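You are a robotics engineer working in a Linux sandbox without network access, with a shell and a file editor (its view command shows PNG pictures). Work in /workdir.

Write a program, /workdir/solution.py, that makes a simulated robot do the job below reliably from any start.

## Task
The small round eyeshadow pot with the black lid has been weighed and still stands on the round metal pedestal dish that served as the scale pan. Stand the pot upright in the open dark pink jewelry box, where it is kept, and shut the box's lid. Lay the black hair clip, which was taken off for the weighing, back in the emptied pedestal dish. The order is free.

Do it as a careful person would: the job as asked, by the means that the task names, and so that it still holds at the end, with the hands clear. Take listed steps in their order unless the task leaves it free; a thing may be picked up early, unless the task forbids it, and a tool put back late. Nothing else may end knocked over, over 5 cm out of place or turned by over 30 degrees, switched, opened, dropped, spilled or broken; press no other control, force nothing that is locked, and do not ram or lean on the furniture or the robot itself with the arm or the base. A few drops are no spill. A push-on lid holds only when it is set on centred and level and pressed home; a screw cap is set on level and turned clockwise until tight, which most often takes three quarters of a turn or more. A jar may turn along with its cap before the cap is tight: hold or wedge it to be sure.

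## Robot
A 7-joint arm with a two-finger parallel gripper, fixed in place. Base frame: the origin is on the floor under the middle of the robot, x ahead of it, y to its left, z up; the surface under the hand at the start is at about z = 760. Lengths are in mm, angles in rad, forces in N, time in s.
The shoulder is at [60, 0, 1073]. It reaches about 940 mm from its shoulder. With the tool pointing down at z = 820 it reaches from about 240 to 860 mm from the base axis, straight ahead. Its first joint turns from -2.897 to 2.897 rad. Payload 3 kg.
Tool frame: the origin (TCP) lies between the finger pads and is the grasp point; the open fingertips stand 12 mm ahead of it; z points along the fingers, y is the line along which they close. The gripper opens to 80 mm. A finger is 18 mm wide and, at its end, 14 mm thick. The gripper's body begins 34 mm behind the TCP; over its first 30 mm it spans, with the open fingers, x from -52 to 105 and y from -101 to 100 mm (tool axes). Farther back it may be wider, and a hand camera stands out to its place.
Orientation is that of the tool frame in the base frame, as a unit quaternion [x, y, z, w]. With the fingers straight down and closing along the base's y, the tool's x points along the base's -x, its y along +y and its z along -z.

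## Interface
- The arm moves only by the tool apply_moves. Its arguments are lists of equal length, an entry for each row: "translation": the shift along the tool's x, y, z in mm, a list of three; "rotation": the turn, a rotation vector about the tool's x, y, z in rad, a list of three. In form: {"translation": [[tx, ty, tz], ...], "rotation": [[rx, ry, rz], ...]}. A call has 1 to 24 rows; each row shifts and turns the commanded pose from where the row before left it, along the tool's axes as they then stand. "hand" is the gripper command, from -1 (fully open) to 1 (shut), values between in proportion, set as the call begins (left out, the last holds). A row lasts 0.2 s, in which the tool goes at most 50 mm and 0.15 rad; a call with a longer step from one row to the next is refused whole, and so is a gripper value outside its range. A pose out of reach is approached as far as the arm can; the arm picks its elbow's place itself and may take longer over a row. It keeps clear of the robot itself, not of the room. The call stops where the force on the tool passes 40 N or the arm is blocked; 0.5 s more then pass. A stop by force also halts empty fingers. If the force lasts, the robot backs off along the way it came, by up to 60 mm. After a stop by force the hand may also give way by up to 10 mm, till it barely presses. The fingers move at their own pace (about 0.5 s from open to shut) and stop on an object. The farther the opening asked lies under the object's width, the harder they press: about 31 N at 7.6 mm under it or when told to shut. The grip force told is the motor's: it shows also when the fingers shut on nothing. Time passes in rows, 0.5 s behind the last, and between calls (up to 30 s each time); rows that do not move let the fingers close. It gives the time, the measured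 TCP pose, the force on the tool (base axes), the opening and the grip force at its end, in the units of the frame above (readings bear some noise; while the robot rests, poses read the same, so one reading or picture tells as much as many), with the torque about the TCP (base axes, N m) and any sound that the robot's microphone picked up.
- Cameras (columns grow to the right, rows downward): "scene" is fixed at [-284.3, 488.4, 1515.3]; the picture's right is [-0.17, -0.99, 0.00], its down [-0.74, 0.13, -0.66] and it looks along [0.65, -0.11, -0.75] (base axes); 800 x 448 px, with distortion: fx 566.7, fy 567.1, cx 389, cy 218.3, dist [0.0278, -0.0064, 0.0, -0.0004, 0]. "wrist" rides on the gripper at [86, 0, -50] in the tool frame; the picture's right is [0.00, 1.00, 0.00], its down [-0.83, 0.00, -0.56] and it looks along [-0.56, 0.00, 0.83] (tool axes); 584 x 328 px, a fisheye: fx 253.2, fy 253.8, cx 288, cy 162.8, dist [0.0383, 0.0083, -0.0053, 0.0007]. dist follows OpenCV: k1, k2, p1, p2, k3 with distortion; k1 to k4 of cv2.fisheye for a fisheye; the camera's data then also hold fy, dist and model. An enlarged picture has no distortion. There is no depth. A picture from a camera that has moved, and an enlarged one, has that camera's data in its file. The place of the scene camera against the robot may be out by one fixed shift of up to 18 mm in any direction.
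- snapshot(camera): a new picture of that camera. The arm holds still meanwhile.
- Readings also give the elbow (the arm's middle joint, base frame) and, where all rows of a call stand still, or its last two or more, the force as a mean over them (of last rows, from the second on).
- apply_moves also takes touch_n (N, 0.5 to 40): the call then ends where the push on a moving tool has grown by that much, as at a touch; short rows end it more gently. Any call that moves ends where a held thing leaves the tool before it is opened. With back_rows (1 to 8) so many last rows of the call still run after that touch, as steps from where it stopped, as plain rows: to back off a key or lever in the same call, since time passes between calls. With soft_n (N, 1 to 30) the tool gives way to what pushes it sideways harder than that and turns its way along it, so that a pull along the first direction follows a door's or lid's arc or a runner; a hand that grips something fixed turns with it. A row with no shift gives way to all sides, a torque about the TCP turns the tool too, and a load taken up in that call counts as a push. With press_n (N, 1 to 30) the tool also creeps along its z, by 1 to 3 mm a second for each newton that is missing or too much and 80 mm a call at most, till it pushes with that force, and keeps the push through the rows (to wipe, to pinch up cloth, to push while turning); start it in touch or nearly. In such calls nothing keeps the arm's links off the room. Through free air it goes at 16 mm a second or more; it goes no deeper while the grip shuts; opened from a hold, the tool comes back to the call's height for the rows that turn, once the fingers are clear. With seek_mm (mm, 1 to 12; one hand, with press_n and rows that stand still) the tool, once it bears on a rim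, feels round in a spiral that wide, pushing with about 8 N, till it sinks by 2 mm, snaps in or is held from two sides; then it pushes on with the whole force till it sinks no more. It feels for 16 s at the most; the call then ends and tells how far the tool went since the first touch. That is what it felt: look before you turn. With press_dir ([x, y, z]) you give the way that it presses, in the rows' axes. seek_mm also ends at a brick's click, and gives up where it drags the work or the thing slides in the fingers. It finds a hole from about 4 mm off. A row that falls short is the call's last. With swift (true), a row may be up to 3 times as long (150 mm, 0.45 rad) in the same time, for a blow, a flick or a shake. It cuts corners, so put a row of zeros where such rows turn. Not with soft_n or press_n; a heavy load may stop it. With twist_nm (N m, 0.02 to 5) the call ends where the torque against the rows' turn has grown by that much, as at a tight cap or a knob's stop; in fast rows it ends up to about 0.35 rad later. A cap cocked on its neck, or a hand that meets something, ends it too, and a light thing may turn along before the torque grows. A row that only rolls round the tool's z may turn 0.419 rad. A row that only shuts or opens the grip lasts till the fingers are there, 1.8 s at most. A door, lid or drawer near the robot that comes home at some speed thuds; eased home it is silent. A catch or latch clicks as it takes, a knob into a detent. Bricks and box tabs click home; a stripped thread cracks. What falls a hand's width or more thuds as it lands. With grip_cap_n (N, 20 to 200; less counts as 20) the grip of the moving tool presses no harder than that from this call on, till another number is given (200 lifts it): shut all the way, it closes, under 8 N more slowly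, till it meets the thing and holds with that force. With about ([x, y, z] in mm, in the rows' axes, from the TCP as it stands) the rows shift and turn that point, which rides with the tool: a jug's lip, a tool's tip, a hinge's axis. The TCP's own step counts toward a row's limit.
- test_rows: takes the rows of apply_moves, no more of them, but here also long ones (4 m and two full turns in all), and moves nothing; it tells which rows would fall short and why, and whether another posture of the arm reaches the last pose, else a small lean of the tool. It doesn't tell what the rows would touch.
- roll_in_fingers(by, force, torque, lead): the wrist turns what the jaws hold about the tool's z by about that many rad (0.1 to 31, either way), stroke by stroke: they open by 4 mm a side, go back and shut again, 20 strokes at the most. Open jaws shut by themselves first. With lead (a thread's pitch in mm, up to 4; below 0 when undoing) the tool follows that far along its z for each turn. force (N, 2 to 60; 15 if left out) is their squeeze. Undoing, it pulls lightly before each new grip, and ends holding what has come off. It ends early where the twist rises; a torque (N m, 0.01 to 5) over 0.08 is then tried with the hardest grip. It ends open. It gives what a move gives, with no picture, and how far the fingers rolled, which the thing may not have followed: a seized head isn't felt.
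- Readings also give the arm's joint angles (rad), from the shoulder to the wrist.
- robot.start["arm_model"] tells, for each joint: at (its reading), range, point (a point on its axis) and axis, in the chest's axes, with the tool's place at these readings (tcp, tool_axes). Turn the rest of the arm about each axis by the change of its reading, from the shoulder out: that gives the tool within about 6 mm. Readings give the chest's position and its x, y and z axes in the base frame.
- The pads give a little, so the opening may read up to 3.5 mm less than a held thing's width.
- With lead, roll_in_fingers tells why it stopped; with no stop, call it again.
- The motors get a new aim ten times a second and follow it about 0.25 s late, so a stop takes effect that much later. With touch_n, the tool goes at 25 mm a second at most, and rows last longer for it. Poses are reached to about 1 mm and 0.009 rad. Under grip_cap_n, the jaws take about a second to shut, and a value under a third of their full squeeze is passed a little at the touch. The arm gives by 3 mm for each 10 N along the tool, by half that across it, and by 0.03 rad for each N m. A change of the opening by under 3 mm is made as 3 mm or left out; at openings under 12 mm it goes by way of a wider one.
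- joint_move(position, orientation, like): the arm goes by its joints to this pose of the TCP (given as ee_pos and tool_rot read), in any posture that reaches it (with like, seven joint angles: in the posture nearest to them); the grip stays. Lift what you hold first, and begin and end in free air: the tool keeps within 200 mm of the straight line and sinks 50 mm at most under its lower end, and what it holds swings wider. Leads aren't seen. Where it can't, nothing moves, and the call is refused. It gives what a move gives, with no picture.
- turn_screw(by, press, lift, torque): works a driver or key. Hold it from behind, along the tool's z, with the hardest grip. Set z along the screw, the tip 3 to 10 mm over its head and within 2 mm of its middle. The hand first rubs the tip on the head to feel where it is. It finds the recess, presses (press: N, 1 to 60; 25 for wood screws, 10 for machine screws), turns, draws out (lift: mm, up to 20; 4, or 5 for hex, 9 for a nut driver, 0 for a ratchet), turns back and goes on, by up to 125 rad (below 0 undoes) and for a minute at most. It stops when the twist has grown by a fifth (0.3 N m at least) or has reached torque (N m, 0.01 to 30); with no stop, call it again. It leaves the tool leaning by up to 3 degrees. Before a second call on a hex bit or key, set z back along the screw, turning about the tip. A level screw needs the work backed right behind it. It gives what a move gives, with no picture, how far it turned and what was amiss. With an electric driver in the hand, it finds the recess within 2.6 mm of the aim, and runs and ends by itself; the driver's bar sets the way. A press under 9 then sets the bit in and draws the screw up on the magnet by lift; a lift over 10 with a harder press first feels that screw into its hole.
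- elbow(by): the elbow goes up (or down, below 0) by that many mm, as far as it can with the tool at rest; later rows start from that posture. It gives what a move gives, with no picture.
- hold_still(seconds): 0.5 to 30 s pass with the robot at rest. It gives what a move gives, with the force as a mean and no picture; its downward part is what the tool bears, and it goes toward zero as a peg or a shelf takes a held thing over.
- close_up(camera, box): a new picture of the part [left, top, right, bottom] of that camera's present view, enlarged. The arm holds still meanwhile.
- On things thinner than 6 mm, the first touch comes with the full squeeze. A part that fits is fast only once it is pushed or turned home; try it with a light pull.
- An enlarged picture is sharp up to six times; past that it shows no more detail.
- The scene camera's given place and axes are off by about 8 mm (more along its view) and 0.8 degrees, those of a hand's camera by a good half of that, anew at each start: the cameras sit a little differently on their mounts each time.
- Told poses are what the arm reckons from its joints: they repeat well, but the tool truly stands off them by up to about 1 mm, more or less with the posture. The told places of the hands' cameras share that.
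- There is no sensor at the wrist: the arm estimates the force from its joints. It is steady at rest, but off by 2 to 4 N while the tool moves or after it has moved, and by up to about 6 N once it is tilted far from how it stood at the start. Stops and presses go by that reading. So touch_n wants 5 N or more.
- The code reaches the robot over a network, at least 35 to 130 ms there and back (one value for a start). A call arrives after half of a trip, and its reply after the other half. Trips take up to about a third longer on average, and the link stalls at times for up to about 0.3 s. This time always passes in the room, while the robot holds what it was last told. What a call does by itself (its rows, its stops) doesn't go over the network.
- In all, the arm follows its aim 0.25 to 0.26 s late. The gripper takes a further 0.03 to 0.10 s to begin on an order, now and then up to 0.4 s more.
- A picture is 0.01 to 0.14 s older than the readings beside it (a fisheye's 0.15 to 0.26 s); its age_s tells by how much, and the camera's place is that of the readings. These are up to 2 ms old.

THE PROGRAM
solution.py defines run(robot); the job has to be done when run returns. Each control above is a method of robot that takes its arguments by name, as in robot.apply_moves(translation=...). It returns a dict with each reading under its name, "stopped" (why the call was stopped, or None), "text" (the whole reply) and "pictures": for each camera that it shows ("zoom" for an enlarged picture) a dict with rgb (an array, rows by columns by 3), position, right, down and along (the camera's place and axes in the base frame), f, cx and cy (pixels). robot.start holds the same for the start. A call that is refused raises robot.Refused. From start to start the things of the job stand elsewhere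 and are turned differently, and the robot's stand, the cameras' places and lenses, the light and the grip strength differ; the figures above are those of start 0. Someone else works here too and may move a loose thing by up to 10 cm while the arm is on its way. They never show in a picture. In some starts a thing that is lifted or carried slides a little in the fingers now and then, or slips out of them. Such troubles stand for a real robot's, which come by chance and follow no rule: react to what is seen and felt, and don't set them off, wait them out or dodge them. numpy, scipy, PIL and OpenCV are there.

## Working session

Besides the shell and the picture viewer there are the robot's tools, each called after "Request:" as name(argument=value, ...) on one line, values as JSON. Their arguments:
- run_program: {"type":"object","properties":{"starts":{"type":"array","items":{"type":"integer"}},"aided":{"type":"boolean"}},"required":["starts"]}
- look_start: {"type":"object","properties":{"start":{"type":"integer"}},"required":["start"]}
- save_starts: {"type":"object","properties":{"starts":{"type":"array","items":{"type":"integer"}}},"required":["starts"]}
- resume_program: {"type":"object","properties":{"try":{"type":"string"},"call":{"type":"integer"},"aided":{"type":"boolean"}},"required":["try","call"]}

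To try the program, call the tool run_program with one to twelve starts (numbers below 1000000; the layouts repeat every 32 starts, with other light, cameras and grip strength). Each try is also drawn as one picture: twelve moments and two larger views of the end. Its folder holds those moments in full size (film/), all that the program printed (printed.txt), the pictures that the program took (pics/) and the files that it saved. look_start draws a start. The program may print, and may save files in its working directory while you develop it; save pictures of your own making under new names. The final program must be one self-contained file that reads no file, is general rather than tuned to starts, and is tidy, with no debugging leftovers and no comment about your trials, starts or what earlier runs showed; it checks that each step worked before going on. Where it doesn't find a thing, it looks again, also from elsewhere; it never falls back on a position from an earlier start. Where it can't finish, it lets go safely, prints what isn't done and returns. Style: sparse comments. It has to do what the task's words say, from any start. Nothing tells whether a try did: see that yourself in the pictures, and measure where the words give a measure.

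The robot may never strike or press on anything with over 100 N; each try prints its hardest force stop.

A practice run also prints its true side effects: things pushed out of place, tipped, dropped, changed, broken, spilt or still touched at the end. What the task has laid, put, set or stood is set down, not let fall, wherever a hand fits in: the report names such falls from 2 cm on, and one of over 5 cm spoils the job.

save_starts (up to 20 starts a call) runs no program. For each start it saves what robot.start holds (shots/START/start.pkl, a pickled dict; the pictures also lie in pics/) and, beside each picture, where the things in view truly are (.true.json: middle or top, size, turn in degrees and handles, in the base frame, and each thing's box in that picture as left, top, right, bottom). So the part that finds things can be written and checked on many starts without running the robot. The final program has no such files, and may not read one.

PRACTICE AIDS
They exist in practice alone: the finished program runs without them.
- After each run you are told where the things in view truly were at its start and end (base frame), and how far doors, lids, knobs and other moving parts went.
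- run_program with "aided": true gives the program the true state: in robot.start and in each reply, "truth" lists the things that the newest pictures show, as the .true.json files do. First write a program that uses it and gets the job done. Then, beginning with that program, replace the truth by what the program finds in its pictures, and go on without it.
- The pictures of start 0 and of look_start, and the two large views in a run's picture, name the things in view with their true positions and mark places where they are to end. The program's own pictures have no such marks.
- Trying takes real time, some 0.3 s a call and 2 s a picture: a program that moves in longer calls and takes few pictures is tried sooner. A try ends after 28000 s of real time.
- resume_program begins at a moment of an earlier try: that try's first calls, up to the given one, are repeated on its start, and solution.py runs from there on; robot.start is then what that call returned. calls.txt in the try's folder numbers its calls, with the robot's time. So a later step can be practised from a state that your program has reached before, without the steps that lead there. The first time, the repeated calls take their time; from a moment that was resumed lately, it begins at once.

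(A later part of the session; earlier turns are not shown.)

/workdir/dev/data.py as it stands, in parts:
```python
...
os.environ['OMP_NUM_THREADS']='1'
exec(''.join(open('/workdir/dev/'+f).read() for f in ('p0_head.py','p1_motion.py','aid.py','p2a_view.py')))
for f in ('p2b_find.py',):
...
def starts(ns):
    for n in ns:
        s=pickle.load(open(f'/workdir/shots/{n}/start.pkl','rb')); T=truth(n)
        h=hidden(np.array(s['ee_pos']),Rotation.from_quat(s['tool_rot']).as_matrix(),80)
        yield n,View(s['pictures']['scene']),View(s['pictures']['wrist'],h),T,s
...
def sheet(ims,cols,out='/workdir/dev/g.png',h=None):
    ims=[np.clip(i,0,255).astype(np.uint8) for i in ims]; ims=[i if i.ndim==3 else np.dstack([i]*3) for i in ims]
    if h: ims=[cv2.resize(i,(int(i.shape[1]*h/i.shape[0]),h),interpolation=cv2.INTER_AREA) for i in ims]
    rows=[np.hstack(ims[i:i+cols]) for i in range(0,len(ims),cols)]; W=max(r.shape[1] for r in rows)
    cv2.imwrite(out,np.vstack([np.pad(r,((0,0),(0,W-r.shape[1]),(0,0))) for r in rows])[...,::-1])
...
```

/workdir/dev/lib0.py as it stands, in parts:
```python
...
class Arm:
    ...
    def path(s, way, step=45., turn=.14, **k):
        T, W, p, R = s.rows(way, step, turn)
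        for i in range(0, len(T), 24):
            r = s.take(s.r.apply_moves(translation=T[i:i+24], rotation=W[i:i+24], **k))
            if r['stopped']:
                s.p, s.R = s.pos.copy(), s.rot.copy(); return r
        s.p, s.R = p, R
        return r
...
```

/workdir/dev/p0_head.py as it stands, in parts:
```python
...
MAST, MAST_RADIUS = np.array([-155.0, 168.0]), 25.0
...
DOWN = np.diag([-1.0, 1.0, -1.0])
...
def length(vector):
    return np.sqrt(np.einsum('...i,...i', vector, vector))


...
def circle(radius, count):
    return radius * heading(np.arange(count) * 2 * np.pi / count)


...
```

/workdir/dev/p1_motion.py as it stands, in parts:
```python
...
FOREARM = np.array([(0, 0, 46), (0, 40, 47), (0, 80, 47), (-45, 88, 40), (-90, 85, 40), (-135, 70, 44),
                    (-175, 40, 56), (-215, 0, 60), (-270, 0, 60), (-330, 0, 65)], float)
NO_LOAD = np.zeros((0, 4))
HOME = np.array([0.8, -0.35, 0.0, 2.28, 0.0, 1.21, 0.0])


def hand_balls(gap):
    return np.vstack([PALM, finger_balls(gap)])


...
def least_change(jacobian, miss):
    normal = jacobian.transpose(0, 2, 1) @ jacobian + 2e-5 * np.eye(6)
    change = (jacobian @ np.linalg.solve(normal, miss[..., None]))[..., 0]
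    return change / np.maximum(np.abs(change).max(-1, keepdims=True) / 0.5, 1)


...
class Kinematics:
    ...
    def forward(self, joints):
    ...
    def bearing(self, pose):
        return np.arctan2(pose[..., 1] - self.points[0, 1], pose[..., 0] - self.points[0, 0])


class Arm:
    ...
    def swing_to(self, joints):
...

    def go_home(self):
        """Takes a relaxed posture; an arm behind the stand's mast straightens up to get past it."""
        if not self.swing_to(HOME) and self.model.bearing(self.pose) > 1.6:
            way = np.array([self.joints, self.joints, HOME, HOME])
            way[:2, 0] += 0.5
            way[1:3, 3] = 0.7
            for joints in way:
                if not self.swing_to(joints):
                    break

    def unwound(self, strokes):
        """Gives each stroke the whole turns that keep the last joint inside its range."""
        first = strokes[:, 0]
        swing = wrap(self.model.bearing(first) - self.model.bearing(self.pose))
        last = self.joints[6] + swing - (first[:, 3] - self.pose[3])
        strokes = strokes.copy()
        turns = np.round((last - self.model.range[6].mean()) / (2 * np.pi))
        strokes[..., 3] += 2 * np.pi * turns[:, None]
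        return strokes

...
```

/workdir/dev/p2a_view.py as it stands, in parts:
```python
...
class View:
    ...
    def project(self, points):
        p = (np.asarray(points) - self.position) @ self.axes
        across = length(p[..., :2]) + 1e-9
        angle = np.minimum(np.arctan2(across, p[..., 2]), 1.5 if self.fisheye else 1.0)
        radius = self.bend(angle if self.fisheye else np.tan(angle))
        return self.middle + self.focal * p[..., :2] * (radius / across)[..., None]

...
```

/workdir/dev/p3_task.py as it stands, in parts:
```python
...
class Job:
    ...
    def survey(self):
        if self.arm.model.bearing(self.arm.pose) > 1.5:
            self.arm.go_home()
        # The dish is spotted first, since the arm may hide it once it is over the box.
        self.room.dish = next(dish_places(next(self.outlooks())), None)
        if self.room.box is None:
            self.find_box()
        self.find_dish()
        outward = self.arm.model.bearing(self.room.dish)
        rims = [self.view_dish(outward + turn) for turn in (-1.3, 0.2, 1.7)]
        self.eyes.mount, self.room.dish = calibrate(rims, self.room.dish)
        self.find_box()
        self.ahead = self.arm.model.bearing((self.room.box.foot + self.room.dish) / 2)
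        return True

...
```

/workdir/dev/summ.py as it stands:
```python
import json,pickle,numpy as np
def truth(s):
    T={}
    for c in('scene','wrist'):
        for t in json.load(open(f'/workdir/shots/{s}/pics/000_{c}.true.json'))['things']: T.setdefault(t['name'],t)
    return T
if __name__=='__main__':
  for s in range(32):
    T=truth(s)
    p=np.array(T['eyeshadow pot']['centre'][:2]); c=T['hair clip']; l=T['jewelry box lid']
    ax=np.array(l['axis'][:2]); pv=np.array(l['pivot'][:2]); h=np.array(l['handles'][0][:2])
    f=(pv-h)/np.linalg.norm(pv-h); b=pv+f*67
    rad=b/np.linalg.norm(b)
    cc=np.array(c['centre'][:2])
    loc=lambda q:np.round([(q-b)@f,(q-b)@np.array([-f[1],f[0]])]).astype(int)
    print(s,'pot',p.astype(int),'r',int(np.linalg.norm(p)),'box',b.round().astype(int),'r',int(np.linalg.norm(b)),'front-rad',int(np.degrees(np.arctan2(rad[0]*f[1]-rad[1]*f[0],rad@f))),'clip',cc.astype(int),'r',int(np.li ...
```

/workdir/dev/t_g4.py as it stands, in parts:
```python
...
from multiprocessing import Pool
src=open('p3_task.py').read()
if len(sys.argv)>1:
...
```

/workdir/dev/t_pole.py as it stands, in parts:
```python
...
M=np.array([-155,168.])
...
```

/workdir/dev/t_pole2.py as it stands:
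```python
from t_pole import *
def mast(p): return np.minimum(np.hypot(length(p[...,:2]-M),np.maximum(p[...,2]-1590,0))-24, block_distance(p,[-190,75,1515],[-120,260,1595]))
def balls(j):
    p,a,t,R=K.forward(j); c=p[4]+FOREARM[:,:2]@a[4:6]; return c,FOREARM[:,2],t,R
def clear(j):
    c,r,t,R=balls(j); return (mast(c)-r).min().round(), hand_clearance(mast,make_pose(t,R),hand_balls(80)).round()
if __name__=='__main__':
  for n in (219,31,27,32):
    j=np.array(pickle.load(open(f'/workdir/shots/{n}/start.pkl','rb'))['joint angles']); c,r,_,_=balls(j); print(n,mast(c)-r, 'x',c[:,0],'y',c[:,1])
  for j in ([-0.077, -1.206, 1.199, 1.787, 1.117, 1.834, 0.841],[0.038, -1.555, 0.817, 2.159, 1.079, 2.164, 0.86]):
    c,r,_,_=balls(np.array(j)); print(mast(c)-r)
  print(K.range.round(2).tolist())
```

```bash
cd /workdir/dev; cat x_mast.py x_home.py | cut -c1-220; cat t_mast.py | head -40; python3 - <<'EOF'
import pickle,glob,numpy as np
np.set_printoptions(suppress=True,precision=2,linewidth=200)
R=[]
for f in glob.glob('/workdir/shots/*/start.pkl'):
    s=pickle.load(open(f,'rb')); p=s['ee_pos']; b=np.arctan2(p[1],p[0]-60)
    R.append((b,int(f.split('/')[-2]),np.array(p),np.array(s['joint angles']),np.array(s['elbow']),np.array(s['tool_rot'])))
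for r in sorted(R,key=lambda r:-r[0])[:14]: print('%.2f'%r[0],*r[1:])
EOF
```

```text
import pickle
def run(robot):
    arm = Arm(robot); P = []
    for pos, yaw in (([420, 150, 1330.], 0.0), ([300, 400, 1340.], 0.6), ([130, 480, 1340.], 1.2)):
        r = arm.move(make_pose(np.array(pos), hand_axes(yaw + np.pi * 0.98, -0.5 if P else 0))); print(r['arrived'], r['joint angles'])
        r = arm.move(make_pose(np.array(pos), hand_axes(yaw + np.pi * 0.98, -1.0))); print(r['arrived'], r['joint angles'])
        P.append(robot.snapshot(camera='wrist')['pictures']['wrist'])
    pickle.dump(P, open('P.pkl', 'wb'))
def run(robot):
    import pickle
    print(robot.start['joint angles'])
    r = robot.start
    for _ in range(2):
        dz = 1090 - r['ee_pos'][2]; R = Rotation.from_quat(r['tool_rot']).as_matrix()
        r = robot.apply_moves(translation=[(R.T @ Z * dz / 12).tolist()] * 12, rotation=[[0, 0, 0]] * 12)
    print(r['text'])
    r = robot.joint_move(position=[343.1, 345.7, 1128.7], orientation=[0, 1, 0, 0], like=[0.881, -0.344, 0.002, 2.286, 0.0, 1.199, 0.883])
    print(r['text'])
from data import *
ims=[]
f=np.array([-155,168,750.])
for p in pickle.load(open(sorted(glob.glob('/workdir/runs/*/P.pkl'))[-1],'rb')):
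    v=View(p); im=np.ascontiguousarray(v.rgb).astype(np.uint8); print(v.position.round(),v.axes[:,2].round(2))
    for i,q in enumerate(v.project(f+np.arange(0,1100,100)[:,None]*Z)): cv2.circle(im,q.astype(int).tolist(),2,(0,255,0),-1); cv2.putText(im,str(int(f[2]+100*i)),(q+[12,0]).astype(int).tolist(),0,.35,(0,255,0),1)
    ims.append(im)
sheet(ims,2)
2.13 219 [-174.8  371.1 1210.7] [ 1.17 -0.56  0.75  2.09  0.37  1.49  1.8 ] [ -38.2  -87.  1372. ] [-0.  1.  0.  0.]
2.04 335 [-122.3  361.9 1224.9] [ 0.92 -0.78  0.76  2.13  0.51  1.62  1.54] [ -94.  -106.9 1339.8] [0. 1. 0. 0.]
2.01 27 [-158.4  459.  1218. ] [ 1.65 -0.18  0.33  1.88  0.06  1.43  1.97] [  31.9   18.1 1398.1] [-0.  1.  0.  0.]
1.91 46 [ -97.5  439.6 1162.1] [ 1.42 -0.33  0.44  2.15  0.14  1.29  1.79] [  20.1  -26.1 1396. ] [-0.  1.  0.  0.]
1.86 32 [ -84.   477.9 1135.9] [ 0.86 -0.32  0.9   2.11  0.26  1.25  1.66] [ -21.8    4.  1389.2] [-0.  1.  0. -0.]
1.85 1 [ -70.4  446.8 1195.1] [ 1.15 -0.38  0.6   2.07  0.21  1.39  1.67] [  -3.9  -29.1 1392.1] [0. 1. 0. 0.]
1.74 31 [ -14.1  445.3 1207. ] [ 0.86 -0.48  0.7   2.08  0.3   1.45  1.47] [ -38.9  -33.9 1382.1] [0. 1. 0. 0.]
1.61 35 [  42.8  498.7 1118.2] [ 1.03 -0.21  0.54  2.15  0.12  1.18  1.51] [  26.1   25.  1397. ] [0. 1. 0. 0.]
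1.59 6 [  48.1  492.6 1135.5] [ 1.02 -0.24  0.53  2.13  0.13  1.22  1.49] [  20.9   15.9 1396.8] [0. 1. 0. 0.]
1.57 29 [  60.9  501.3 1145.6] [ 1.02 -0.21  0.5   2.08  0.11  1.25  1.48] [  28.2   24.1 1397.2] [0. 1. 0. 0.]
1.56 45 [  62.8  414.6 1119.2] [ 1.22 -0.46  0.3   2.4   0.14  1.2   1.44] [  12.1  -58.  1391.1] [0. 1. 0. 0.]
1.56 40 [  64.4  543.8 1223.1] [ 1.42 -0.06  0.14  1.74  0.01  1.45  1.56] [  58.1   65.  1393. ] [ 0.  1.  0. -0.]
1.47 16 [ 105.3  470.3 1188.6] [ 1.21 -0.29  0.23  2.07  0.07  1.35  1.42] [  37.9   -5.  1399. ] [-0.  1.  0.  0.]
1.44 14 [ 131.2  530.7 1224.7] [ 1.36 -0.08  0.07  1.77  0.01  1.45  1.43] [  66.   56. 1395.] [-0.  1.  0.  0.]
```

View /workdir/runs/056_start335/pics/000_scene.png

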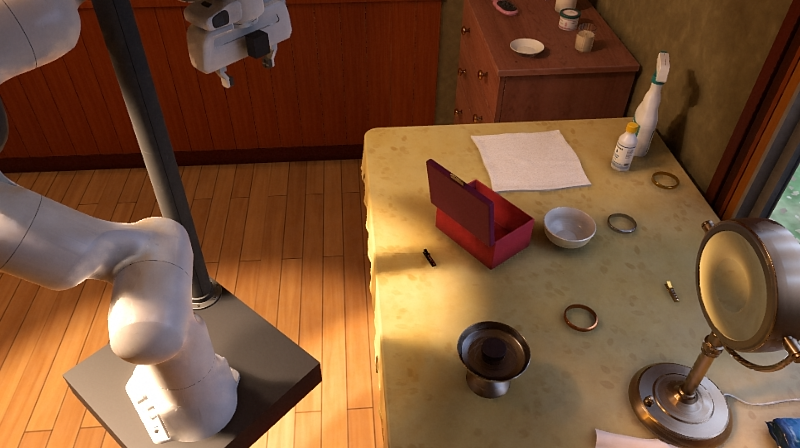

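```bash
cd /workdir/dev; cat t_pole3.py | head -40; ls -t ../runs/035_start219 ../runs/038_start219 | head -30; cat ../runs/035_start219/printed.txt | cut -c1-400 | head -30; cat > t_m2.py <<'EOF'
from data import *
np.set_printoptions(suppress=True,precision=2,linewidth=200)
ims=[]
for n,sv,wv,T,s in starts([335,219,27,46]):
    K=Kinematics(s); pts,ax,tcp,tool=K.forward(np.array(s['joint angles'])); print(n,'cam',sv.position,'\n',pts.round())
    for v in (sv,wv):
        im=np.ascontiguousarray(v.rgb).astype(np.uint8)
        for i,q in enumerate(v.project(np.r_[MAST,750]+np.arange(0,1100,100)[:,None]*Z)): cv2.circle(im,q.astype(int).tolist(),2,(0,255,0),-1); cv2.putText(im,str(750+100*i),(q+[12,0]).astype(int).tolist(),0,.35,(0,255,0),1)
        ims.append(im)
sheet(ims,2,h=330)
EOF
python3 t_m2.py
```

```text
from t_pole2 import *
j=np.array(pickle.load(open('/workdir/shots/219/start.pkl','rb'))['joint angles'])
way=np.array([j,j,HOME,HOME]); way[:2,0]+=.5; way[1:3,3]=.7
for a,b in zip([j,*way],way): print([tuple(map(int,clear(a+(b-a)*t))) for t in np.linspace(0,1,6)],K.forward(b)[2])
../runs/038_start219:
film
log.txt
w094.pkl
pics
joints.txt
w088.pkl
w081.pkl
w078.pkl
w076.pkl
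w071.pkl
w069.pkl
w062.pkl
w060.pkl
w053.pkl
w051.pkl
w044.pkl
w042.pkl
w039.pkl
w037.pkl
w032.pkl
w026.pkl
w023.pkl
w021.pkl
w019.pkl
w017.pkl
w015.pkl
w013.pkl
w011.pkl
w009.pkl
[ 338.42904489  351.12696885 1134.42019694] [ 3.38429045e+02  3.51126969e+02  1.13442020e+03  4.20412380e-04
  9.85668376e-03 -7.25205456e-03]
refused it found no way there; nothing moved
335 cam [ 742.6 -245.2 1779.5] 
 [[  60.   -0. 1073.]
 [  60.   -0. 1073.]
 [ -75. -176. 1299.]
 [ -94. -107. 1340.]
 [-124.  273. 1432.]
 [-124.  273. 1432.]
 [-122.  362. 1325.]]
219 cam [ 464.3 -106.9 1454.7] 
 [[  60.   -0. 1073.]
 [  60.   -0. 1073.]
 [  -7. -156. 1340.]
 [ -38.  -87. 1372.]
 [-156.  285. 1417.]
 [-156.  285. 1417.]
 [-175.  371. 1310.]]
27 cam [1047.9  300.5 1688.4] 
 [[  60.    0. 1073.]
 [  60.    0. 1073.]
 [  64.  -56. 1384.]
 [  32.   18. 1398.]
 [-124.  378. 1425.]
 [-124.  378. 1425.]
 [-158.  459. 1318.]]
46 cam [ 474.6   21.8 1568.5] 
 [[  60.    0. 1073.]
 [  60.    0. 1073.]
 [  44. -101. 1372.]
 [  20.  -26. 1396.]
 [ -78.  353. 1369.]
 [ -78.  353. 1369.]
 [ -98.  440. 1263.]]
```

View /workdir/dev/g.png

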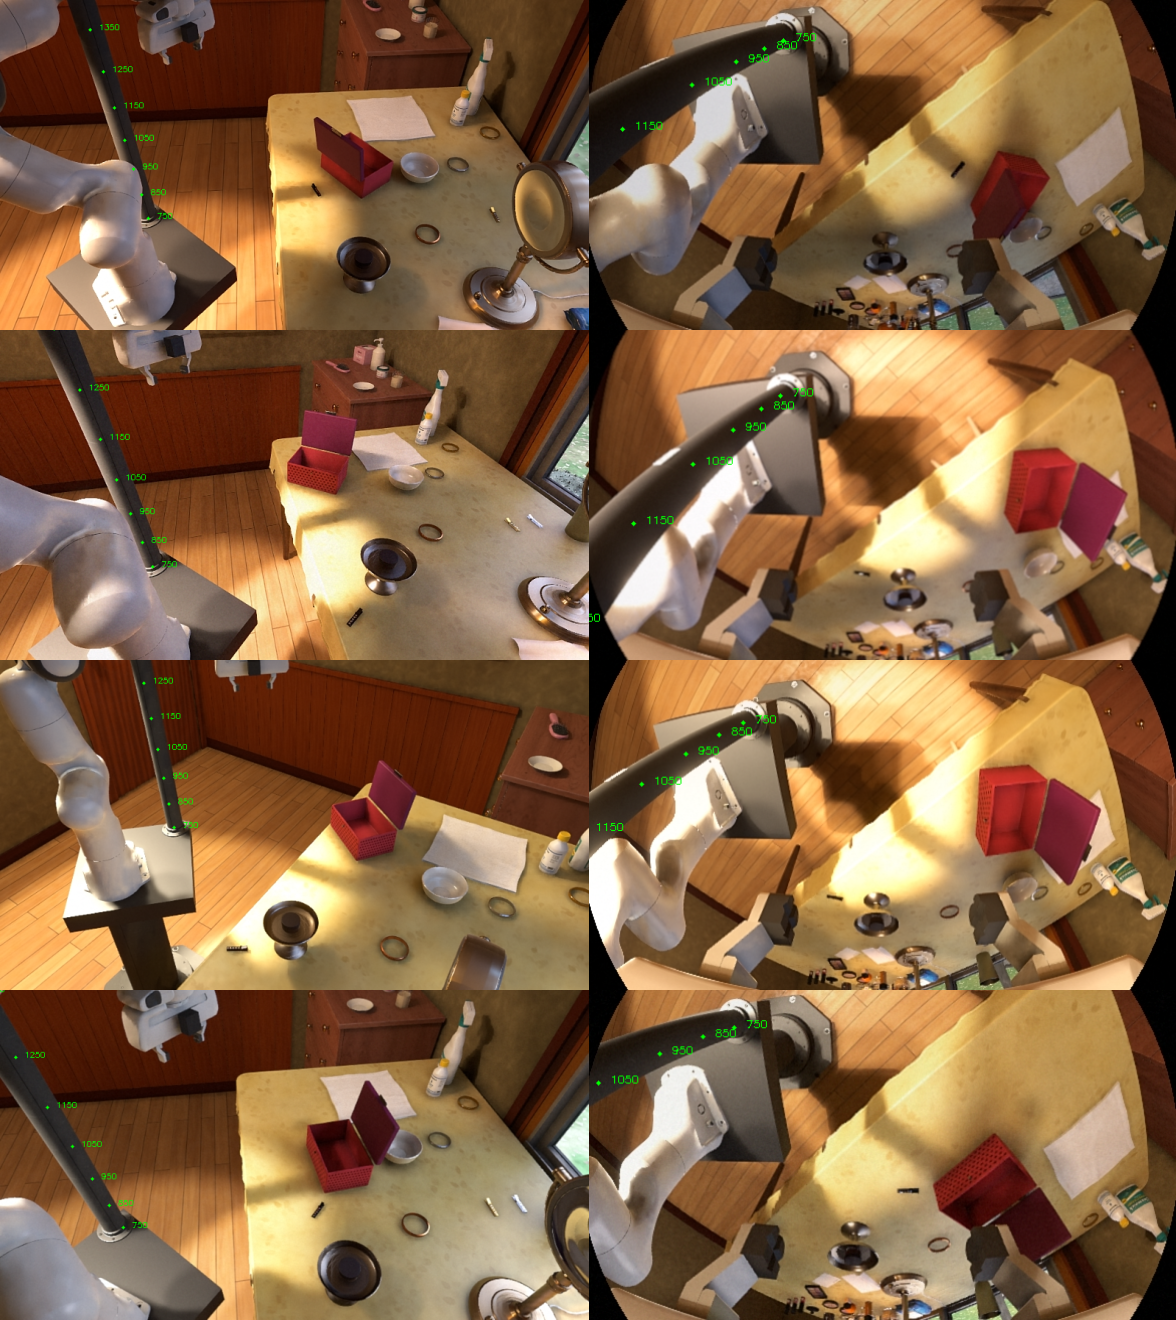

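```bash
cd /workdir/dev; cat t_pole.py t_pole2.py; head -8 ../runs/038_start219/joints.txt | cut -c1-200; cat ../runs/033_start219/printed.txt | cut -c1-200 | head; head -12 ../runs/033_start219/joints.txt | cut -c1-200
```

```text
from data import *
import re,ast
np.set_printoptions(suppress=True,linewidth=200,precision=0)
K=Kinematics(pickle.load(open('/workdir/shots/0/start.pkl','rb')))
M=np.array([-155,168.])
def info(j):
    p,a,t,_=K.forward(j); out=[]
    for u,v in ((p[1],p[2]),(p[2],p[3]),(p[3],p[4]),(p[4],p[6])):
        q=u+np.linspace(0,1,50)[:,None]*(v-u); d=length(q[:,:2]-M); i=d.argmin(); out.append(d[i])
    q=p[3]+np.linspace(0,1,50)[:,None]*(p[4]-p[3]); i=length(q[:,:2]-M).argmin()
    return f'el {p[3]} wr {p[4]} tcp {t} d {np.array(out)} fa {q[i]}'
if __name__=='__main__':
  for r in ('019_start134','023_start0','029_start31','033_start219'):
    ks=[int(m) for m in re.findall(r"call (\d+) out of reach.*robot's body",open(f'/workdir/runs/{r}/log.txt').read())][:6]
    if not os.path.exists(f'/workdir/runs/{r}/joints.txt'): continue
    for l in open(f'/workdir/runs/{r}/joints.txt'):
        if int(l.split()[0]) in ks: print(r,l.split()[0],info(np.array(ast.literal_eval(re.search(r'\[.*?\]',l)[0]))))
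  print('nearest among all'); R=[]
  for f in glob.glob('/workdir/runs/*/joints.txt'):
    if '219' in f: continue
    J=np.array([ast.literal_eval(re.search(r'\[.*?\]',l)[0]) for l in open(f)]); p=K.forward(J)[0]
    q=p[:,3,None]+np.linspace(0,1,30)[:,None]*(p[:,4]-p[:,3])[:,None]; d=length(q[...,:2]-M).min(1); R.append((d.min(),f[14:-11],d.argmin(),J[d.argmin()]))
  for d,f,i,j in sorted(R,key=lambda r:r[0])[:8]: print(f,i,info(j))
  for n in (1,27,32,46,219): print(n,info(np.array(pickle.load(open(f'/workdir/shots/{n}/start.pkl','rb'))['joint angles'])))
from t_pole import *
def mast(p): return np.minimum(np.hypot(length(p[...,:2]-M),np.maximum(p[...,2]-1590,0))-24, block_distance(p,[-190,75,1515],[-120,260,1595]))
def balls(j):
    p,a,t,R=K.forward(j); c=p[4]+FOREARM[:,:2]@a[4:6]; return c,FOREARM[:,2],t,R
def clear(j):
    c,r,t,R=balls(j); return (mast(c)-r).min().round(), hand_clearance(mast,make_pose(t,R),hand_balls(80)).round()
if __name__=='__main__':
  for n in (219,31,27,32):
    j=np.array(pickle.load(open(f'/workdir/shots/{n}/start.pkl','rb'))['joint angles']); c,r,_,_=balls(j); print(n,mast(c)-r, 'x',c[:,0],'y',c[:,1])
  for j in ([-0.077, -1.206, 1.199, 1.787, 1.117, 1.834, 0.841],[0.038, -1.555, 0.817, 2.159, 1.079, 2.164, 0.86]):
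    c,r,_,_=balls(np.array(j)); print(mast(c)-r)
  print(K.range.round(2).tolist())
0 [1.166, -0.565, 0.749, 2.093, 0.372, 1.492, 1.798] [-174.8, 371.1, 1210.7] [-0.001, 1.0, 0.0, 0.002] [-38.2, -87.0, 1372.0] 80.0
1 [1.632, -0.583, 0.771, 2.089, 0.387, 1.501, 1.78] [-324.5, 212.3, 1210.6] [-0.249, 0.968, 0.001, 0.003] [10.1, -128.0, 1369.0] 80.0
2 [1.641, -0.585, 0.719, 0.707, 0.426, 1.492, 1.784] [-307.7, -116.8, 1759.5] [-0.416, 0.685, 0.523, -0.291] [13.9, -125.9, 1371.2] 80.0
3 [0.775, -0.339, 0.003, 0.679, 0.026, 1.223, -0.009] [219.8, 165.1, 1877.2] [-0.276, 0.649, 0.277, 0.653] [40.1, -18.9, 1398.0] 80.0
4 [0.766, -0.349, 0.031, 2.279, 0.014, 1.211, -0.014] [370.7, 320.2, 1133.4] [-0.391, 0.92, 0.001, 0.0] [35.9, -19.9, 1398.0] 80.0
7 [1.4, 0.764, 0.447, 1.051, -0.309, 1.391, 1.093] [-9.5, 747.5, 1049.9] [-0.342, 0.94, -0.002, 0.0] [71.2, 274.0, 1250.1] 80.0
8 [1.4, 0.763, 0.449, 1.052, -0.309, 1.389, 1.093] [-9.3, 747.5, 1050.0] [-0.342, 0.94, -0.001, -0.001] [71.2, 274.0, 1250.1] 80.0
12 [0.658, 0.099, 0.278, 2.049, -0.031, 0.997, 0.257] [399.2, 454.7, 1033.8] [-0.34, 0.94, 0.0, 0.0] [133.1, 85.0, 1379.9] 80.0
survey: the arm stopped on its way (out of reach)
survey: the dish is not in sight
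survey: the dish is not in sight
survey: the dish is not in sight
survey: the dish is not in sight
Not done: the pot is not in the box.
Not done: the box's lid is not shut.
Not done: the clip is not in the dish.
0 [1.166, -0.565, 0.749, 2.093, 0.372, 1.492, 1.798] [-174.8, 371.1, 1210.7] [-0.001, 1.0, 0.0, 0.002] [-38.2, -87.0, 1372.0] 80.0
3 [-0.077, -1.206, 1.199, 1.787, 1.117, 1.834, 0.841] [-100.9, 538.4, 1139.2] [-0.153, 0.988, -0.003, 0.0] [-217.9, 99.0, 1214.0] 80.0
4 [1.145, -0.578, 0.761, 2.093, 0.382, 1.496, 1.785] [-174.8, 371.1, 1211.1] [-0.002, 1.0, 0.001, 0.003] [-42.1, -87.9, 1370.2] 80.0
7 [0.038, -1.555, 0.817, 2.159, 1.079, 2.164, 0.86] [-61.8, 387.2, 1175.4] [-0.001, 1.0, 0.001, 0.0] [-257.2, 48.0, 1134.9] 80.0
8 [0.52, -1.302, 1.143, 2.128, 1.101, 1.773, -0.663] [-240.8, 380.6, 1095.0] [0.865, -0.502, 0.004, 0.0] [-234.2, -81.9, 1190.0] 80.0
10 [0.424, -1.22, 1.124, 1.936, 1.061, 1.833, -0.609] [-260.5, 403.6, 1144.9] [0.864, -0.503, 0.003, 0.0] [-230.1, -49.1, 1214.9] 80.0
12 [0.005, -1.312, 1.096, 1.342, 1.161, 1.93, 0.901] [-320.5, 507.8, 1204.6] [-0.338, 0.932, 0.043, 0.124] [-236.0, 72.1, 1189.9] 80.0
14 [-0.07, -1.651, 0.88, 2.206, 1.171, 2.026, -0.093] [-8.2, 429.7, 1147.9] [-0.416, 0.907, 0.017, 0.067] [-253.9, 85.9, 1100.0] 80.0
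15 [0.019, -1.375, 1.148, 2.032, 1.192, 1.855, -0.712] [-81.7, 492.9, 1094.3] [0.766, -0.643, 0.002, 0.003] [-244.9, 68.7, 1167.1] 80.0
17 [0.658, -1.419, 1.154, 1.909, 1.276, 1.908, -0.641] [-409.8, 283.4, 1095.2] [0.941, -0.34, 0.0, 0.003] [-228.9, -128.0, 1154.0] 80.0
19 [-0.093, -1.508, 1.066, 2.121, 1.239, 1.953, 0.15] [-15.9, 478.3, 1096.6] [-0.341, 0.94, 0.003, 0.002] [-245.2, 100.9, 1132.1] 80.0
21 [0.909, -1.321, 1.211, 1.876, 1.213, 1.829, -1.065] [-473.2, 167.4, 1095.9] [1.0, 0.003, 0.002, 0.002] [-184.9, -187.9, 1179.0] 80.0
```

```bash
cd /workdir/dev; cat > t_pole4.py <<'EOF'
from t_pole2 import *
for n in (219,335,27,46):
    j=np.array(pickle.load(open(f'/workdir/shots/{n}/start.pkl','rb'))['joint angles']); c,r,_,_=balls(j); print(n,mast(c)-r, 'x',c[:,0],'y',c[:,1],'z',c[:,2])
    way=np.array([j,j,HOME,HOME]); way[:2,0]+=.5; way[1:3,3]=.7
    for a,b in zip([j,*way],way): print('   ',[tuple(map(int,clear(a+(b-a)*t))) for t in np.linspace(0,1,6)],K.forward(b)[2])
    print('   direct',[tuple(map(int,clear(j+(HOME-j)*t))) for t in np.linspace(0,1,11)])
EOF
python3 t_pole4.py; cat ../runs/036_start11/printed.txt ../runs/037_start11/printed.txt | head -20; ls ../runs/037_start11
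```

```text
219 [ 47.  44.  56.  29.   0. -19. -18.  19.  35.  71.] x [-156. -195. -234. -231. -218. -194. -155. -107.  -95.  -81.] y [285. 276. 267. 222. 179. 138. 106.  76.  23. -35.] z [1418. 1418. 1418. 1421. 1425. 1429. 1432. 1435. 1440. 1445.]
    [(-19, 73), (4, 53), (17, 41), (16, 40), (26, 53), (43, 73)] [-325.  213. 1210.]
    [(43, 73), (39, 94), (35, 90), (98, 104), (185, 154), (232, 224)] [-308. -117. 1760.]
    [(232, 224), (185, 141), (140, 153), (96, 167), (72, 231), (92, 291)] [ 219.  165. 1877.]
    [(92, 291), (118, 323), (122, 357), (131, 392), (145, 433), (160, 423)] [ 370.  320. 1134.]
   direct [(-19, 73), (-61, 97), (-33, 125), (8, 162), (46, 204), (76, 246), (91, 278), (107, 313), (125, 348), (142, 385), (160, 423)]
335 [ 38.  36.  38.  22.  -5. -17. -10.  28.  60. 100.] x [-124. -164. -204. -214. -212. -198. -169. -130. -132. -133.] y [273. 274. 275. 231. 186. 140.  99.  58.   4. -56.] z [1432. 1432. 1432. 1430. 1428. 1425. 1423. 1421. 1418. 1415.]
    [(-17, 64), (10, 43), (-4, 24), (-13, 8), (-8, 2), (10, 19)] [-274.  230. 1225.]
    [(10, 19), (22, 66), (56, 69), (139, 116), (238, 183), (286, 262)] [-363. -176. 1686.]
    [(286, 262), (227, 156), (174, 149), (115, 162), (74, 224), (92, 291)] [ 219.  165. 1877.]
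    [(92, 291), (118, 323), (122, 357), (131, 392), (145, 433), (160, 423)] [ 370.  320. 1134.]
   direct [(-17, 64), (-56, 82), (-37, 117), (4, 158), (43, 203), (69, 240), (82, 275), (99, 312), (118, 349), (139, 386), (160, 423)]
27 [101.  88.  78.  53.  31.  -7. -11.  30.  51.  64.] x [-124. -161. -198. -188. -168. -137.  -94.  -42.  -21.    2.] y [377. 362. 346. 302. 262. 227. 202. 181. 131.  76.] z [1425. 1425. 1425. 1432. 1438. 1444. 1450. 1456. 1464. 1472.]
    [(-11, 158), (-35, 136), (-56, 118), (-58, 109), (-37, 104), (-14, 106)] [-352.  298. 1218.]
    [(-14, 106), (-41, 97), (-50, 80), (-21, 59), (24, 61), (76, 102)] [-268.  190. 1774.]
    [(76, 102), (73, 103), (71, 167), (77, 197), (86, 261), (92, 291)] [ 219.  165. 1877.]
    [(92, 291), (118, 323), (122, 357), (131, 392), (145, 433), (160, 423)] [ 370.  320. 1134.]
   direct [(-11, 158), (19, 178), (48, 202), (73, 231), (101, 263), (118, 294), (128, 316), (137, 341), (146, 367), (153, 394), (160, 423)]
46 [130. 109.  96.  59.  19. -11.  -4.  40.  62.  64.] x [ -78. -117. -156. -154. -142. -118.  -80.  -32.  -21.   -8.] y [353. 344. 335. 291. 250. 211. 180. 151. 100.  44.] z [1370. 1370. 1369. 1382. 1394. 1407. 1418. 1429. 1444. 1460.]
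    [(-11, 144), (-38, 121), (-64, 102), (-42, 86), (-21, 71), (-3, 62)] [-290.  310. 1163.]
    [(-3, 62), (-21, 52), (-23, 44), (20, 29), (78, 77), (142, 147)] [-224.  106. 1839.]
    [(142, 147), (116, 141), (95, 181), (80, 203), (81, 259), (92, 291)] [ 219.  165. 1877.]
    [(92, 291), (118, 323), (122, 357), (131, 392), (145, 433), (160, 423)] [ 370.  320. 1134.]
   direct [(-11, 144), (19, 172), (49, 209), (75, 241), (100, 266), (111, 286), (121, 310), (131, 337), (141, 364), (151, 393), (160, 423)]
True [0.78, -0.393, -0.304, 1.784, -0.115, 1.73, -2.602]
True [0.667, 0.15, -0.508, 1.223, 0.346, 2.503, -2.74]
True [1.096, 0.204, -0.007, 1.131, 0.002, 1.808, -2.583]
False [1.084, 0.543, -0.099, 0.565, 0.19, 2.236, -2.583]
True [0.546, -0.703, -0.649, 1.848, -0.417, 1.869, -2.587]
True [0.698, 0.131, -1.405, 1.346, 0.115, 2.52, -3.164]
True [0.833, -0.483, -0.298, 1.855, -0.141, 1.745, -2.536]
True [0.695, 0.187, -0.581, 1.262, 0.48, 2.683, -2.691]
True [1.066, 0.161, -0.169, 1.129, 0.26, 2.311, -2.658]
True [0.899, 0.586, -0.206, 0.637, 0.84, 2.843, -2.318]
True [1.367, 0.302, -0.007, 0.911, 0.155, 2.414, -2.829]
False [1.332, 0.586, -0.003, 0.461, 0.283, 2.716, -2.731]
P.pkl
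calls.txt
film
film.png
pics
printed.txt
solution.py
```

```bash
cd /workdir/dev; cat > t_pole5.py <<'EOF'
from t_pole2 import *
np.set_printoptions(suppress=True,linewidth=200,precision=2)
g=np.random.default_rng(0)
def ik(pos,j):
    for _ in range(40):
        p,a,t,R=K.forward(j); miss=np.r_[(pos-t)/1000,Rotation.from_matrix(DOWN@R.T).as_rotvec()]
        jac=np.concatenate([np.cross(a,t-p)/1000,a],-1); j=j+least_change(jac[None],miss[None])[0]
    return j
def clears(J):
    p,a,t,R=K.forward(J); c=p[...,4:5,:]+FOREARM[:,:2]@a[...,4:6,:]
    B=hand_balls(80)[::5]
    return (mast(c)-FOREARM[:,2]).min(-1), (mast(t[...,None,:]+B[:,:3]@np.swapaxes(R,-1,-2))-B[:,3]).min(-1)
def hooked(j):
    c=balls(j)[0][2:]; i=np.abs(c[:,1]-M[1]).argmin(); return c[i,0]<M[0]
REAL=[np.array(pickle.load(open(f'/workdir/shots/{n}/start.pkl','rb'))['joint angles']) for n in (219,335)]
if not os.path.exists('hooked.pkl'):
    S=[]
    while len(S)<40:
        b,r,z=g.uniform(1.75,2.25),g.uniform(385,540),g.uniform(1115,1230)
        j=ik(np.array([60+r*np.cos(b),r*np.sin(b),z]),np.array([g.uniform(.6,1.6),-.5,g.uniform(.3,1.),2.1,.3,1.45,1.6]))
        f,h=clears(j)
        if hooked(j) and f>-21 and h>25: S.append(j)
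    pickle.dump(S,open('hooked.pkl','wb'))
S=np.array(REAL+pickle.load(open('hooked.pkl','rb')))
if __name__=='__main__':
    print(S.min(0),S.max(0)); print(K.forward(S)[2].round()[:14].tolist()); print(clears(S)[0].round())
    T=np.linspace(0,1,9)[1:,None,None]
    def score(d,e=.7):
        a=S+d; b=a.copy(); b[:,3]=e; c=np.tile(HOME,(len(S),1)); c[:,3]=e
        f0=clears(S)[0]; out=[]
        for k,(u,v) in enumerate(((S,a),(a,b),(b,c))):
            f,h=clears(u+T*(v-u))
            out.append(np.minimum(f-(np.minimum(f0+5+60*T[:,0],30) if k==0 else 30),h-30).min(0))
        return np.array(out)
    R=[]
    for d0,d1,d2,d3 in product((0,.15,.3,.5),(-.2,0,.2),(0,.2,.4,.6),(0,-.15,-.3)):
        s=score(np.array([d0,d1,d2,d3,0,0,0])); R.append((np.percentile(s.min(0),10),s.min(1),s[:,:2].min(0),(d0,d1,d2,d3)))
    for r in sorted(R,key=lambda r:-r[0])[:14]: print(*r)
    print(score(np.array([.5,0,0,0,0,0,0]))[:,:2])
EOF
time python3 t_pole5.py
```

```text
[ 0.91 -0.89  0.56  1.93  0.31  1.24  1.5 ] [ 1.42 -0.52  0.97  2.42  0.65  1.64  1.89]
[[-176.0, 371.0, 1210.0], [-122.0, 362.0, 1225.0], [-144.0, 375.0, 1120.0], [-186.0, 341.0, 1187.0], [-169.0, 355.0, 1216.0], [-189.0, 323.0, 1227.0], [-122.0, 344.0, 1198.0], [-182.0, 347.0, 1131.0], [-181.0, 325.0, 1123.0], [-178.0, 364.0, 1207.0], [-192.0, 331.0, 1174.0], [-184.0, 327.0, 1183.0], [-145.0, 341.0, 1156.0], [-206.0, 333.0, 1211.0]]
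[-19. -17. -19.  18.   7.   1.  -2.  -1.   2.  -6.  10.   3. -14.  16. -11.  -2.  -9. -14.  -4.  15. -18. -15.   1.   1.   7. -10. -17.  -1. -14.  -0.  12.   1.  12. -11.   0.   8.  -4.   5.  -0.
  -4. -12. -12.]
-8.544805436129511 [ -9.49 -17.17 -11.37] [-10.13  -0.64] (0, 0.2, 0.6, -0.3)
-8.90633382275873 [ -9.71 -17.29 -11.37] [-9.37 -3.59] (0, 0.2, 0.6, -0.15)
-10.378801124613734 [-12.36  18.3   -4.15] [0.04 4.36] (0.15, 0.2, 0.6, -0.3)
-10.741598172916293 [-12.89  18.7   -4.15] [-1.99  1.66] (0.15, 0.2, 0.6, -0.15)
-11.867247477875651 [-17.28  18.01  -4.15] [-3.97 -0.98] (0.15, 0.2, 0.6, 0)
-12.077265577301336 [-14.97  53.89   2.72] [4.8  9.35] (0.3, 0.2, 0.6, -0.3)
-12.577595897650832 [-14.41 -16.24 -11.37] [-11.45 -12.65] (0, 0.2, 0.6, 0)
-12.811927568709608 [-15.6   53.87   2.72] [2.75 6.63] (0.3, 0.2, 0.6, -0.15)
-13.21108187264866 [-19.88   6.19   6.75] [-2.34  5.79] (0.3, 0.2, 0.4, -0.3)
-13.382197236960058 [-15.38  65.41   5.65] [4.14 7.81] (0, 0, 0.6, -0.3)
-13.43122363933828 [-16.73  65.79   5.65] [2.02 5.02] (0, 0, 0.6, -0.15)
-14.099203036967905 [-18.56 102.19  10.83] [11.15 15.62] (0.5, 0.2, 0.6, -0.3)
-14.18440571436478 [-18.11  53.98   2.72] [0.76 3.98] (0.3, 0.2, 0.6, 0)
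-14.56892741255607 [-20.31  60.47   5.65] [-0.05  2.29] (0, 0, 0.6, 0)
[[ -7.64 -40.31]
 [  3.66  -9.92]
 [ 43.92  44.03]]
real	0m5.449s
user	0m4.970s
sys	0m0.338s
```

```bash
cd /workdir/dev; cat > t_pole6.py <<'EOF'
from t_pole5 import *
T=np.linspace(0,1,13)[1:,None,None]
def show(d,e=.7):
    a=S+np.r_[d,0,0,0]; b=a.copy(); b[:,3]=e; c=np.tile(HOME,(len(S),1)); c[:,3]=e; f0,h0=clears(S); o=[]
    for k,(u,v) in enumerate(((S,a),(a,b),(b,c))):
        f,h=clears(u+T*(v-u))
        if k==0: o.append(f'dip {(f.min(0)-np.minimum(f0,0)).min():.0f} f@4 {f[3:].min():.0f} h {h.min():.0f} real {f[2:,:2].min(0).round()} {h[:,:2].min(0).round()}')
        else: o.append(f'{f.min():.0f}/{h.min():.0f}')
    P=K.forward(b)[2]; print(d,*o,'| tcp',K.forward(a)[2][1].round(),P[1].round(),'rmax %.0f zmin %.0f'%(length(P[:,:2]).max(),P[:,2].min()))
for d in ([.5,0,0,0],[0,0,.6,-.3],[0,0,.5,-.3],[0,.1,.6,-.3],[0,.1,.7,-.3],[.1,.1,.6,-.3],[.2,.1,.5,-.3],[.2,.2,.6,-.3],[0,.2,.8,-.3],[0,.2,.8,-.5],[0,0,.6,-.5],[.2,.1,.5,-.5],[.3,.1,.4,-.4],[-.1,.1,.8,-.3],[0,.1,.6,-.8]): show(d)
EOF
python3 t_pole6.py
```

```text
[0.5, 0, 0, 0] dip -29 f@4 -29 h -16 real [ 10. -13.] [39.  1.] -7/36 62/114 | tcp [-274.  230. 1225.] [-363. -176. 1686.] rmax 529 zmin 1630
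[0, 0, 0.6, -0.3] dip -2 f@4 8 h 20 real [18. 22.] [65. 59.] 95/153 36/101 | tcp [-389.  259. 1146.] [-573.  -54. 1499.] rmax 668 zmin 1421
[0, 0, 0.5, -0.3] dip -2 f@4 1 h 21 real [12. 17.] [66. 59.] 71/136 38/101 | tcp [-364.  286. 1182.] [-552.  -28. 1532.] rmax 649 zmin 1457
[0, 0.1, 0.6, -0.3] dip 0 f@4 12 h 21 real [ 9. 14.] [68. 63.] 54/148 28/98 | tcp [-384.  265. 1152.] [-546.  -19. 1540.] rmax 639 zmin 1472
[0, 0.1, 0.7, -0.3] dip 1 f@4 19 h 20 real [15. 19.] [68. 63.] 78/165 26/96 | tcp [-407.  232. 1120.] [-566.  -49. 1510.] rmax 657 zmin 1441
[0.1, 0.1, 0.6, -0.3] dip -1 f@4 13 h 20 real [16. 20.] [66. 59.] 77/165 32/99 | tcp [-409.  219. 1152.] [-541.  -79. 1540.] rmax 641 zmin 1472
[0.2, 0.1, 0.5, -0.3] dip -3 f@4 8 h 19 real [17. 23.] [64. 53.] 76/162 39/101 | tcp [-408.  206. 1185.] [-513. -106. 1569.] rmax 622 zmin 1504
[0.2, 0.2, 0.6, -0.3] dip -1 f@4 19 h 19 real [14. 19.] [66. 58.] 60/177 28/98 | tcp [-425.  179. 1158.] [-509.  -95. 1576.] rmax 611 zmin 1519
[0, 0.2, 0.8, -0.3] dip 3 f@4 17 h 21 real [13. 16.] [69. 64.] 58/179 15/91 | tcp [-424.  197. 1102.] [-556.  -49. 1525.] rmax 644 zmin 1464
[0, 0.2, 0.8, -0.5] dip 2 f@4 17 h 22 real [19. 23.] [70. 64.] 58/217 15/91 | tcp [-480.  181. 1176.] [-556.  -49. 1525.] rmax 644 zmin 1464
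[0, 0, 0.6, -0.5] dip -3 f@4 10 h 21 real [19. 30.] [67. 59.] 97/202 36/101 | tcp [-450.  234. 1214.] [-573.  -54. 1499.] rmax 668 zmin 1421
[0.2, 0.1, 0.5, -0.5] dip -4 f@4 9 h 20 real [15. 28.] [65. 55.] 81/186 39/101 | tcp [-458.  178. 1260.] [-513. -106. 1569.] rmax 622 zmin 1504
[0.3, 0.1, 0.4, -0.4] dip -5 f@4 2 h 18 real [17. 23.] [63. 48.] 78/167 44/104 | tcp [-429.  179. 1255.] [-481. -131. 1598.] rmax 602 zmin 1536
[-0.1, 0.1, 0.8, -0.3] dip 2 f@4 20 h 21 real [15. 17.] [69. 65.] 77/163 20/93 | tcp [-403.  243. 1088.] [-587.  -18. 1481.] rmax 672 zmin 1410
[0, 0.1, 0.6, -0.8] dip -2 f@4 1 h 25 real [ 6. 16.] [70. 63.] 70/188 28/98 | tcp [-507.  189. 1337.] [-546.  -19. 1540.] rmax 639 zmin 1472
```

```bash
cd /workdir/dev; cp p1_motion.py bak7_p1.py; python3 - <<'EOF'
p='p1_motion.py'; s=open(p).read()
old=s[s.index("    def go_home(self):"):s.index("    def unwound(self, strokes):")]
new='''    def go_home(self):
        """Takes a relaxed posture; a forearm round the stand's mast backs off and straightens to pass over it."""
        if not self.swing_to(HOME) and self.near_mast:
            for turns in OFF_MAST:
                if self.swing_to(self.joints + [*turns, 0, 0, 0]):
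                    break
            for joints in (self.joints, HOME):
                self.swing_to(np.array([*joints[:3], 0.7, *joints[4:]]))
            self.swing_to(HOME)

    @property
    def near_mast(self):
        return abs(self.model.bearing(self.pose)) > 1.5

'''
s=s.replace(old,new)
s=s.replace("HOME = np.array([0.8, -0.35, 0.0, 2.28, 0.0, 1.21, 0.0])\n","HOME = np.array([0.8, -0.35, 0.0, 2.28, 0.0, 1.21, 0.0])\n# Turns of the first four joints that take the forearm away behind the mast.\nOFF_MAST = ((0.2, 0.1, 0.5, -0.5), (0.0, 0.1, 0.7, -0.3), (0.0, 0.0, 0.4, -0.3), (0.5, 0.0, 0.0, 0.0))\n")
open(p,'w').write(s)
p='p3_task.py'; s=open(p).read()
s=s.replace("if self.arm.model.bearing(self.arm.pose) > 1.5:","if self.arm.near_mast:")
open(p,'w').write(s)
EOF
grep -n "near_mast\|OFF_MAST" p1_motion.py p3_task.py
```

```text
p1_motion.py:39:OFF_MAST = ((0.2, 0.1, 0.5, -0.5), (0.0, 0.1, 0.7, -0.3), (0.0, 0.0, 0.4, -0.3), (0.5, 0.0, 0.0, 0.0))
p1_motion.py:184:        if not self.swing_to(HOME) and self.near_mast:
p1_motion.py:185:            for turns in OFF_MAST:
p1_motion.py:193:    def near_mast(self):
p3_task.py:450:        if self.arm.near_mast:
```

Request:
save_starts(starts=[1000,1001,1002,1003,1004,1005,1006,1007,1008,1009,1010,1011,1012,1013,1014,1015,1016,1017,1018,1019])

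```text
shots/1000: start.pkl, pics/000_scene.true.json, pics/000_wrist.true.json
shots/1001: start.pkl, pics/000_scene.true.json, pics/000_wrist.true.json
shots/1002: start.pkl, pics/000_scene.true.json, pics/000_wrist.true.json
shots/1003: start.pkl, pics/000_scene.true.json, pics/000_wrist.true.json
shots/1004: start.pkl, pics/000_scene.true.json, pics/000_wrist.true.json
shots/1005: start.pkl, pics/000_scene.true.json, pics/000_wrist.true.json
shots/1006: start.pkl, pics/000_scene.true.json, pics/000_wrist.true.json
shots/1007: start.pkl, pics/000_scene.true.json, pics/000_wrist.true.json
shots/1008: start.pkl, pics/000_scene.true.json, pics/000_wrist.true.json
shots/1009: start.pkl, pics/000_scene.true.json, pics/000_wrist.true.json
shots/1010: start.pkl, pics/000_scene.true.json, pics/000_wrist.true.json
shots/1011: start.pkl, pics/000_scene.true.json, pics/000_wrist.true.json
shots/1012: start.pkl, pics/000_scene.true.json, pics/000_wrist.true.json
shots/1013: start.pkl, pics/000_scene.true.json, pics/000_wrist.true.json
shots/1014: start.pkl, pics/000_scene.true.json, pics/000_wrist.true.json
shots/1015: start.pkl, pics/000_scene.true.json, pics/000_wrist.true.json
shots/1016: start.pkl, pics/000_scene.true.json, pics/000_wrist.true.json
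shots/1017: start.pkl, pics/000_scene.true.json, pics/000_wrist.true.json
shots/1018: start.pkl, pics/000_scene.true.json, pics/000_wrist.true.json
shots/1019: start.pkl, pics/000_scene.true.json, pics/000_wrist.true.json
```

Request:
save_starts(starts=[1020,1021,1022,1023,1024,1025,1026,1027,1028,1029,1030,1031,1032,1033,1034,1035,1036,1037,1038,1039])

```text
shots/1020: start.pkl, pics/000_scene.true.json, pics/000_wrist.true.json
shots/1021: start.pkl, pics/000_scene.true.json, pics/000_wrist.true.json
shots/1022: start.pkl, pics/000_scene.true.json, pics/000_wrist.true.json
shots/1023: start.pkl, pics/000_scene.true.json, pics/000_wrist.true.json
shots/1024: start.pkl, pics/000_scene.true.json, pics/000_wrist.true.json
shots/1025: start.pkl, pics/000_scene.true.json, pics/000_wrist.true.json
shots/1026: start.pkl, pics/000_scene.true.json, pics/000_wrist.true.json
shots/1027: start.pkl, pics/000_scene.true.json, pics/000_wrist.true.json
shots/1028: start.pkl, pics/000_scene.true.json, pics/000_wrist.true.json
shots/1029: start.pkl, pics/000_scene.true.json, pics/000_wrist.true.json
shots/1030: start.pkl, pics/000_scene.true.json, pics/000_wrist.true.json
shots/1031: start.pkl, pics/000_scene.true.json, pics/000_wrist.true.json
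shots/1032: start.pkl, pics/000_scene.true.json, pics/000_wrist.true.json
shots/1033: start.pkl, pics/000_scene.true.json, pics/000_wrist.true.json
shots/1034: start.pkl, pics/000_scene.true.json, pics/000_wrist.true.json
shots/1035: start.pkl, pics/000_scene.true.json, pics/000_wrist.true.json
shots/1036: start.pkl, pics/000_scene.true.json, pics/000_wrist.true.json
shots/1037: start.pkl, pics/000_scene.true.json, pics/000_wrist.true.json
shots/1038: start.pkl, pics/000_scene.true.json, pics/000_wrist.true.json
shots/1039: start.pkl, pics/000_scene.true.json, pics/000_wrist.true.json
```

Request:
save_starts(starts=[1040,1041,1042,1043,1044,1045,1046,1047,1048,1049,1050,1051,1052,1053,1054,1055,1056,1057,1058,1059])

```text
shots/1040: start.pkl, pics/000_scene.true.json, pics/000_wrist.true.json
shots/1041: start.pkl, pics/000_scene.true.json, pics/000_wrist.true.json
shots/1042: start.pkl, pics/000_scene.true.json, pics/000_wrist.true.json
shots/1043: start.pkl, pics/000_scene.true.json, pics/000_wrist.true.json
shots/1044: start.pkl, pics/000_scene.true.json, pics/000_wrist.true.json
shots/1045: start.pkl, pics/000_scene.true.json, pics/000_wrist.true.json
shots/1046: start.pkl, pics/000_scene.true.json, pics/000_wrist.true.json
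shots/1047: start.pkl, pics/000_scene.true.json, pics/000_wrist.true.json
shots/1048: start.pkl, pics/000_scene.true.json, pics/000_wrist.true.json
shots/1049: start.pkl, pics/000_scene.true.json, pics/000_wrist.true.json
shots/1050: start.pkl, pics/000_scene.true.json, pics/000_wrist.true.json
shots/1051: start.pkl, pics/000_scene.true.json, pics/000_wrist.true.json
shots/1052: start.pkl, pics/000_scene.true.json, pics/000_wrist.true.json
shots/1053: start.pkl, pics/000_scene.true.json, pics/000_wrist.true.json
shots/1054: start.pkl, pics/000_scene.true.json, pics/000_wrist.true.json
shots/1055: start.pkl, pics/000_scene.true.json, pics/000_wrist.true.json
shots/1056: start.pkl, pics/000_scene.true.json, pics/000_wrist.true.json
shots/1057: start.pkl, pics/000_scene.true.json, pics/000_wrist.true.json
shots/1058: start.pkl, pics/000_scene.true.json, pics/000_wrist.true.json
shots/1059: start.pkl, pics/000_scene.true.json, pics/000_wrist.true.json
```

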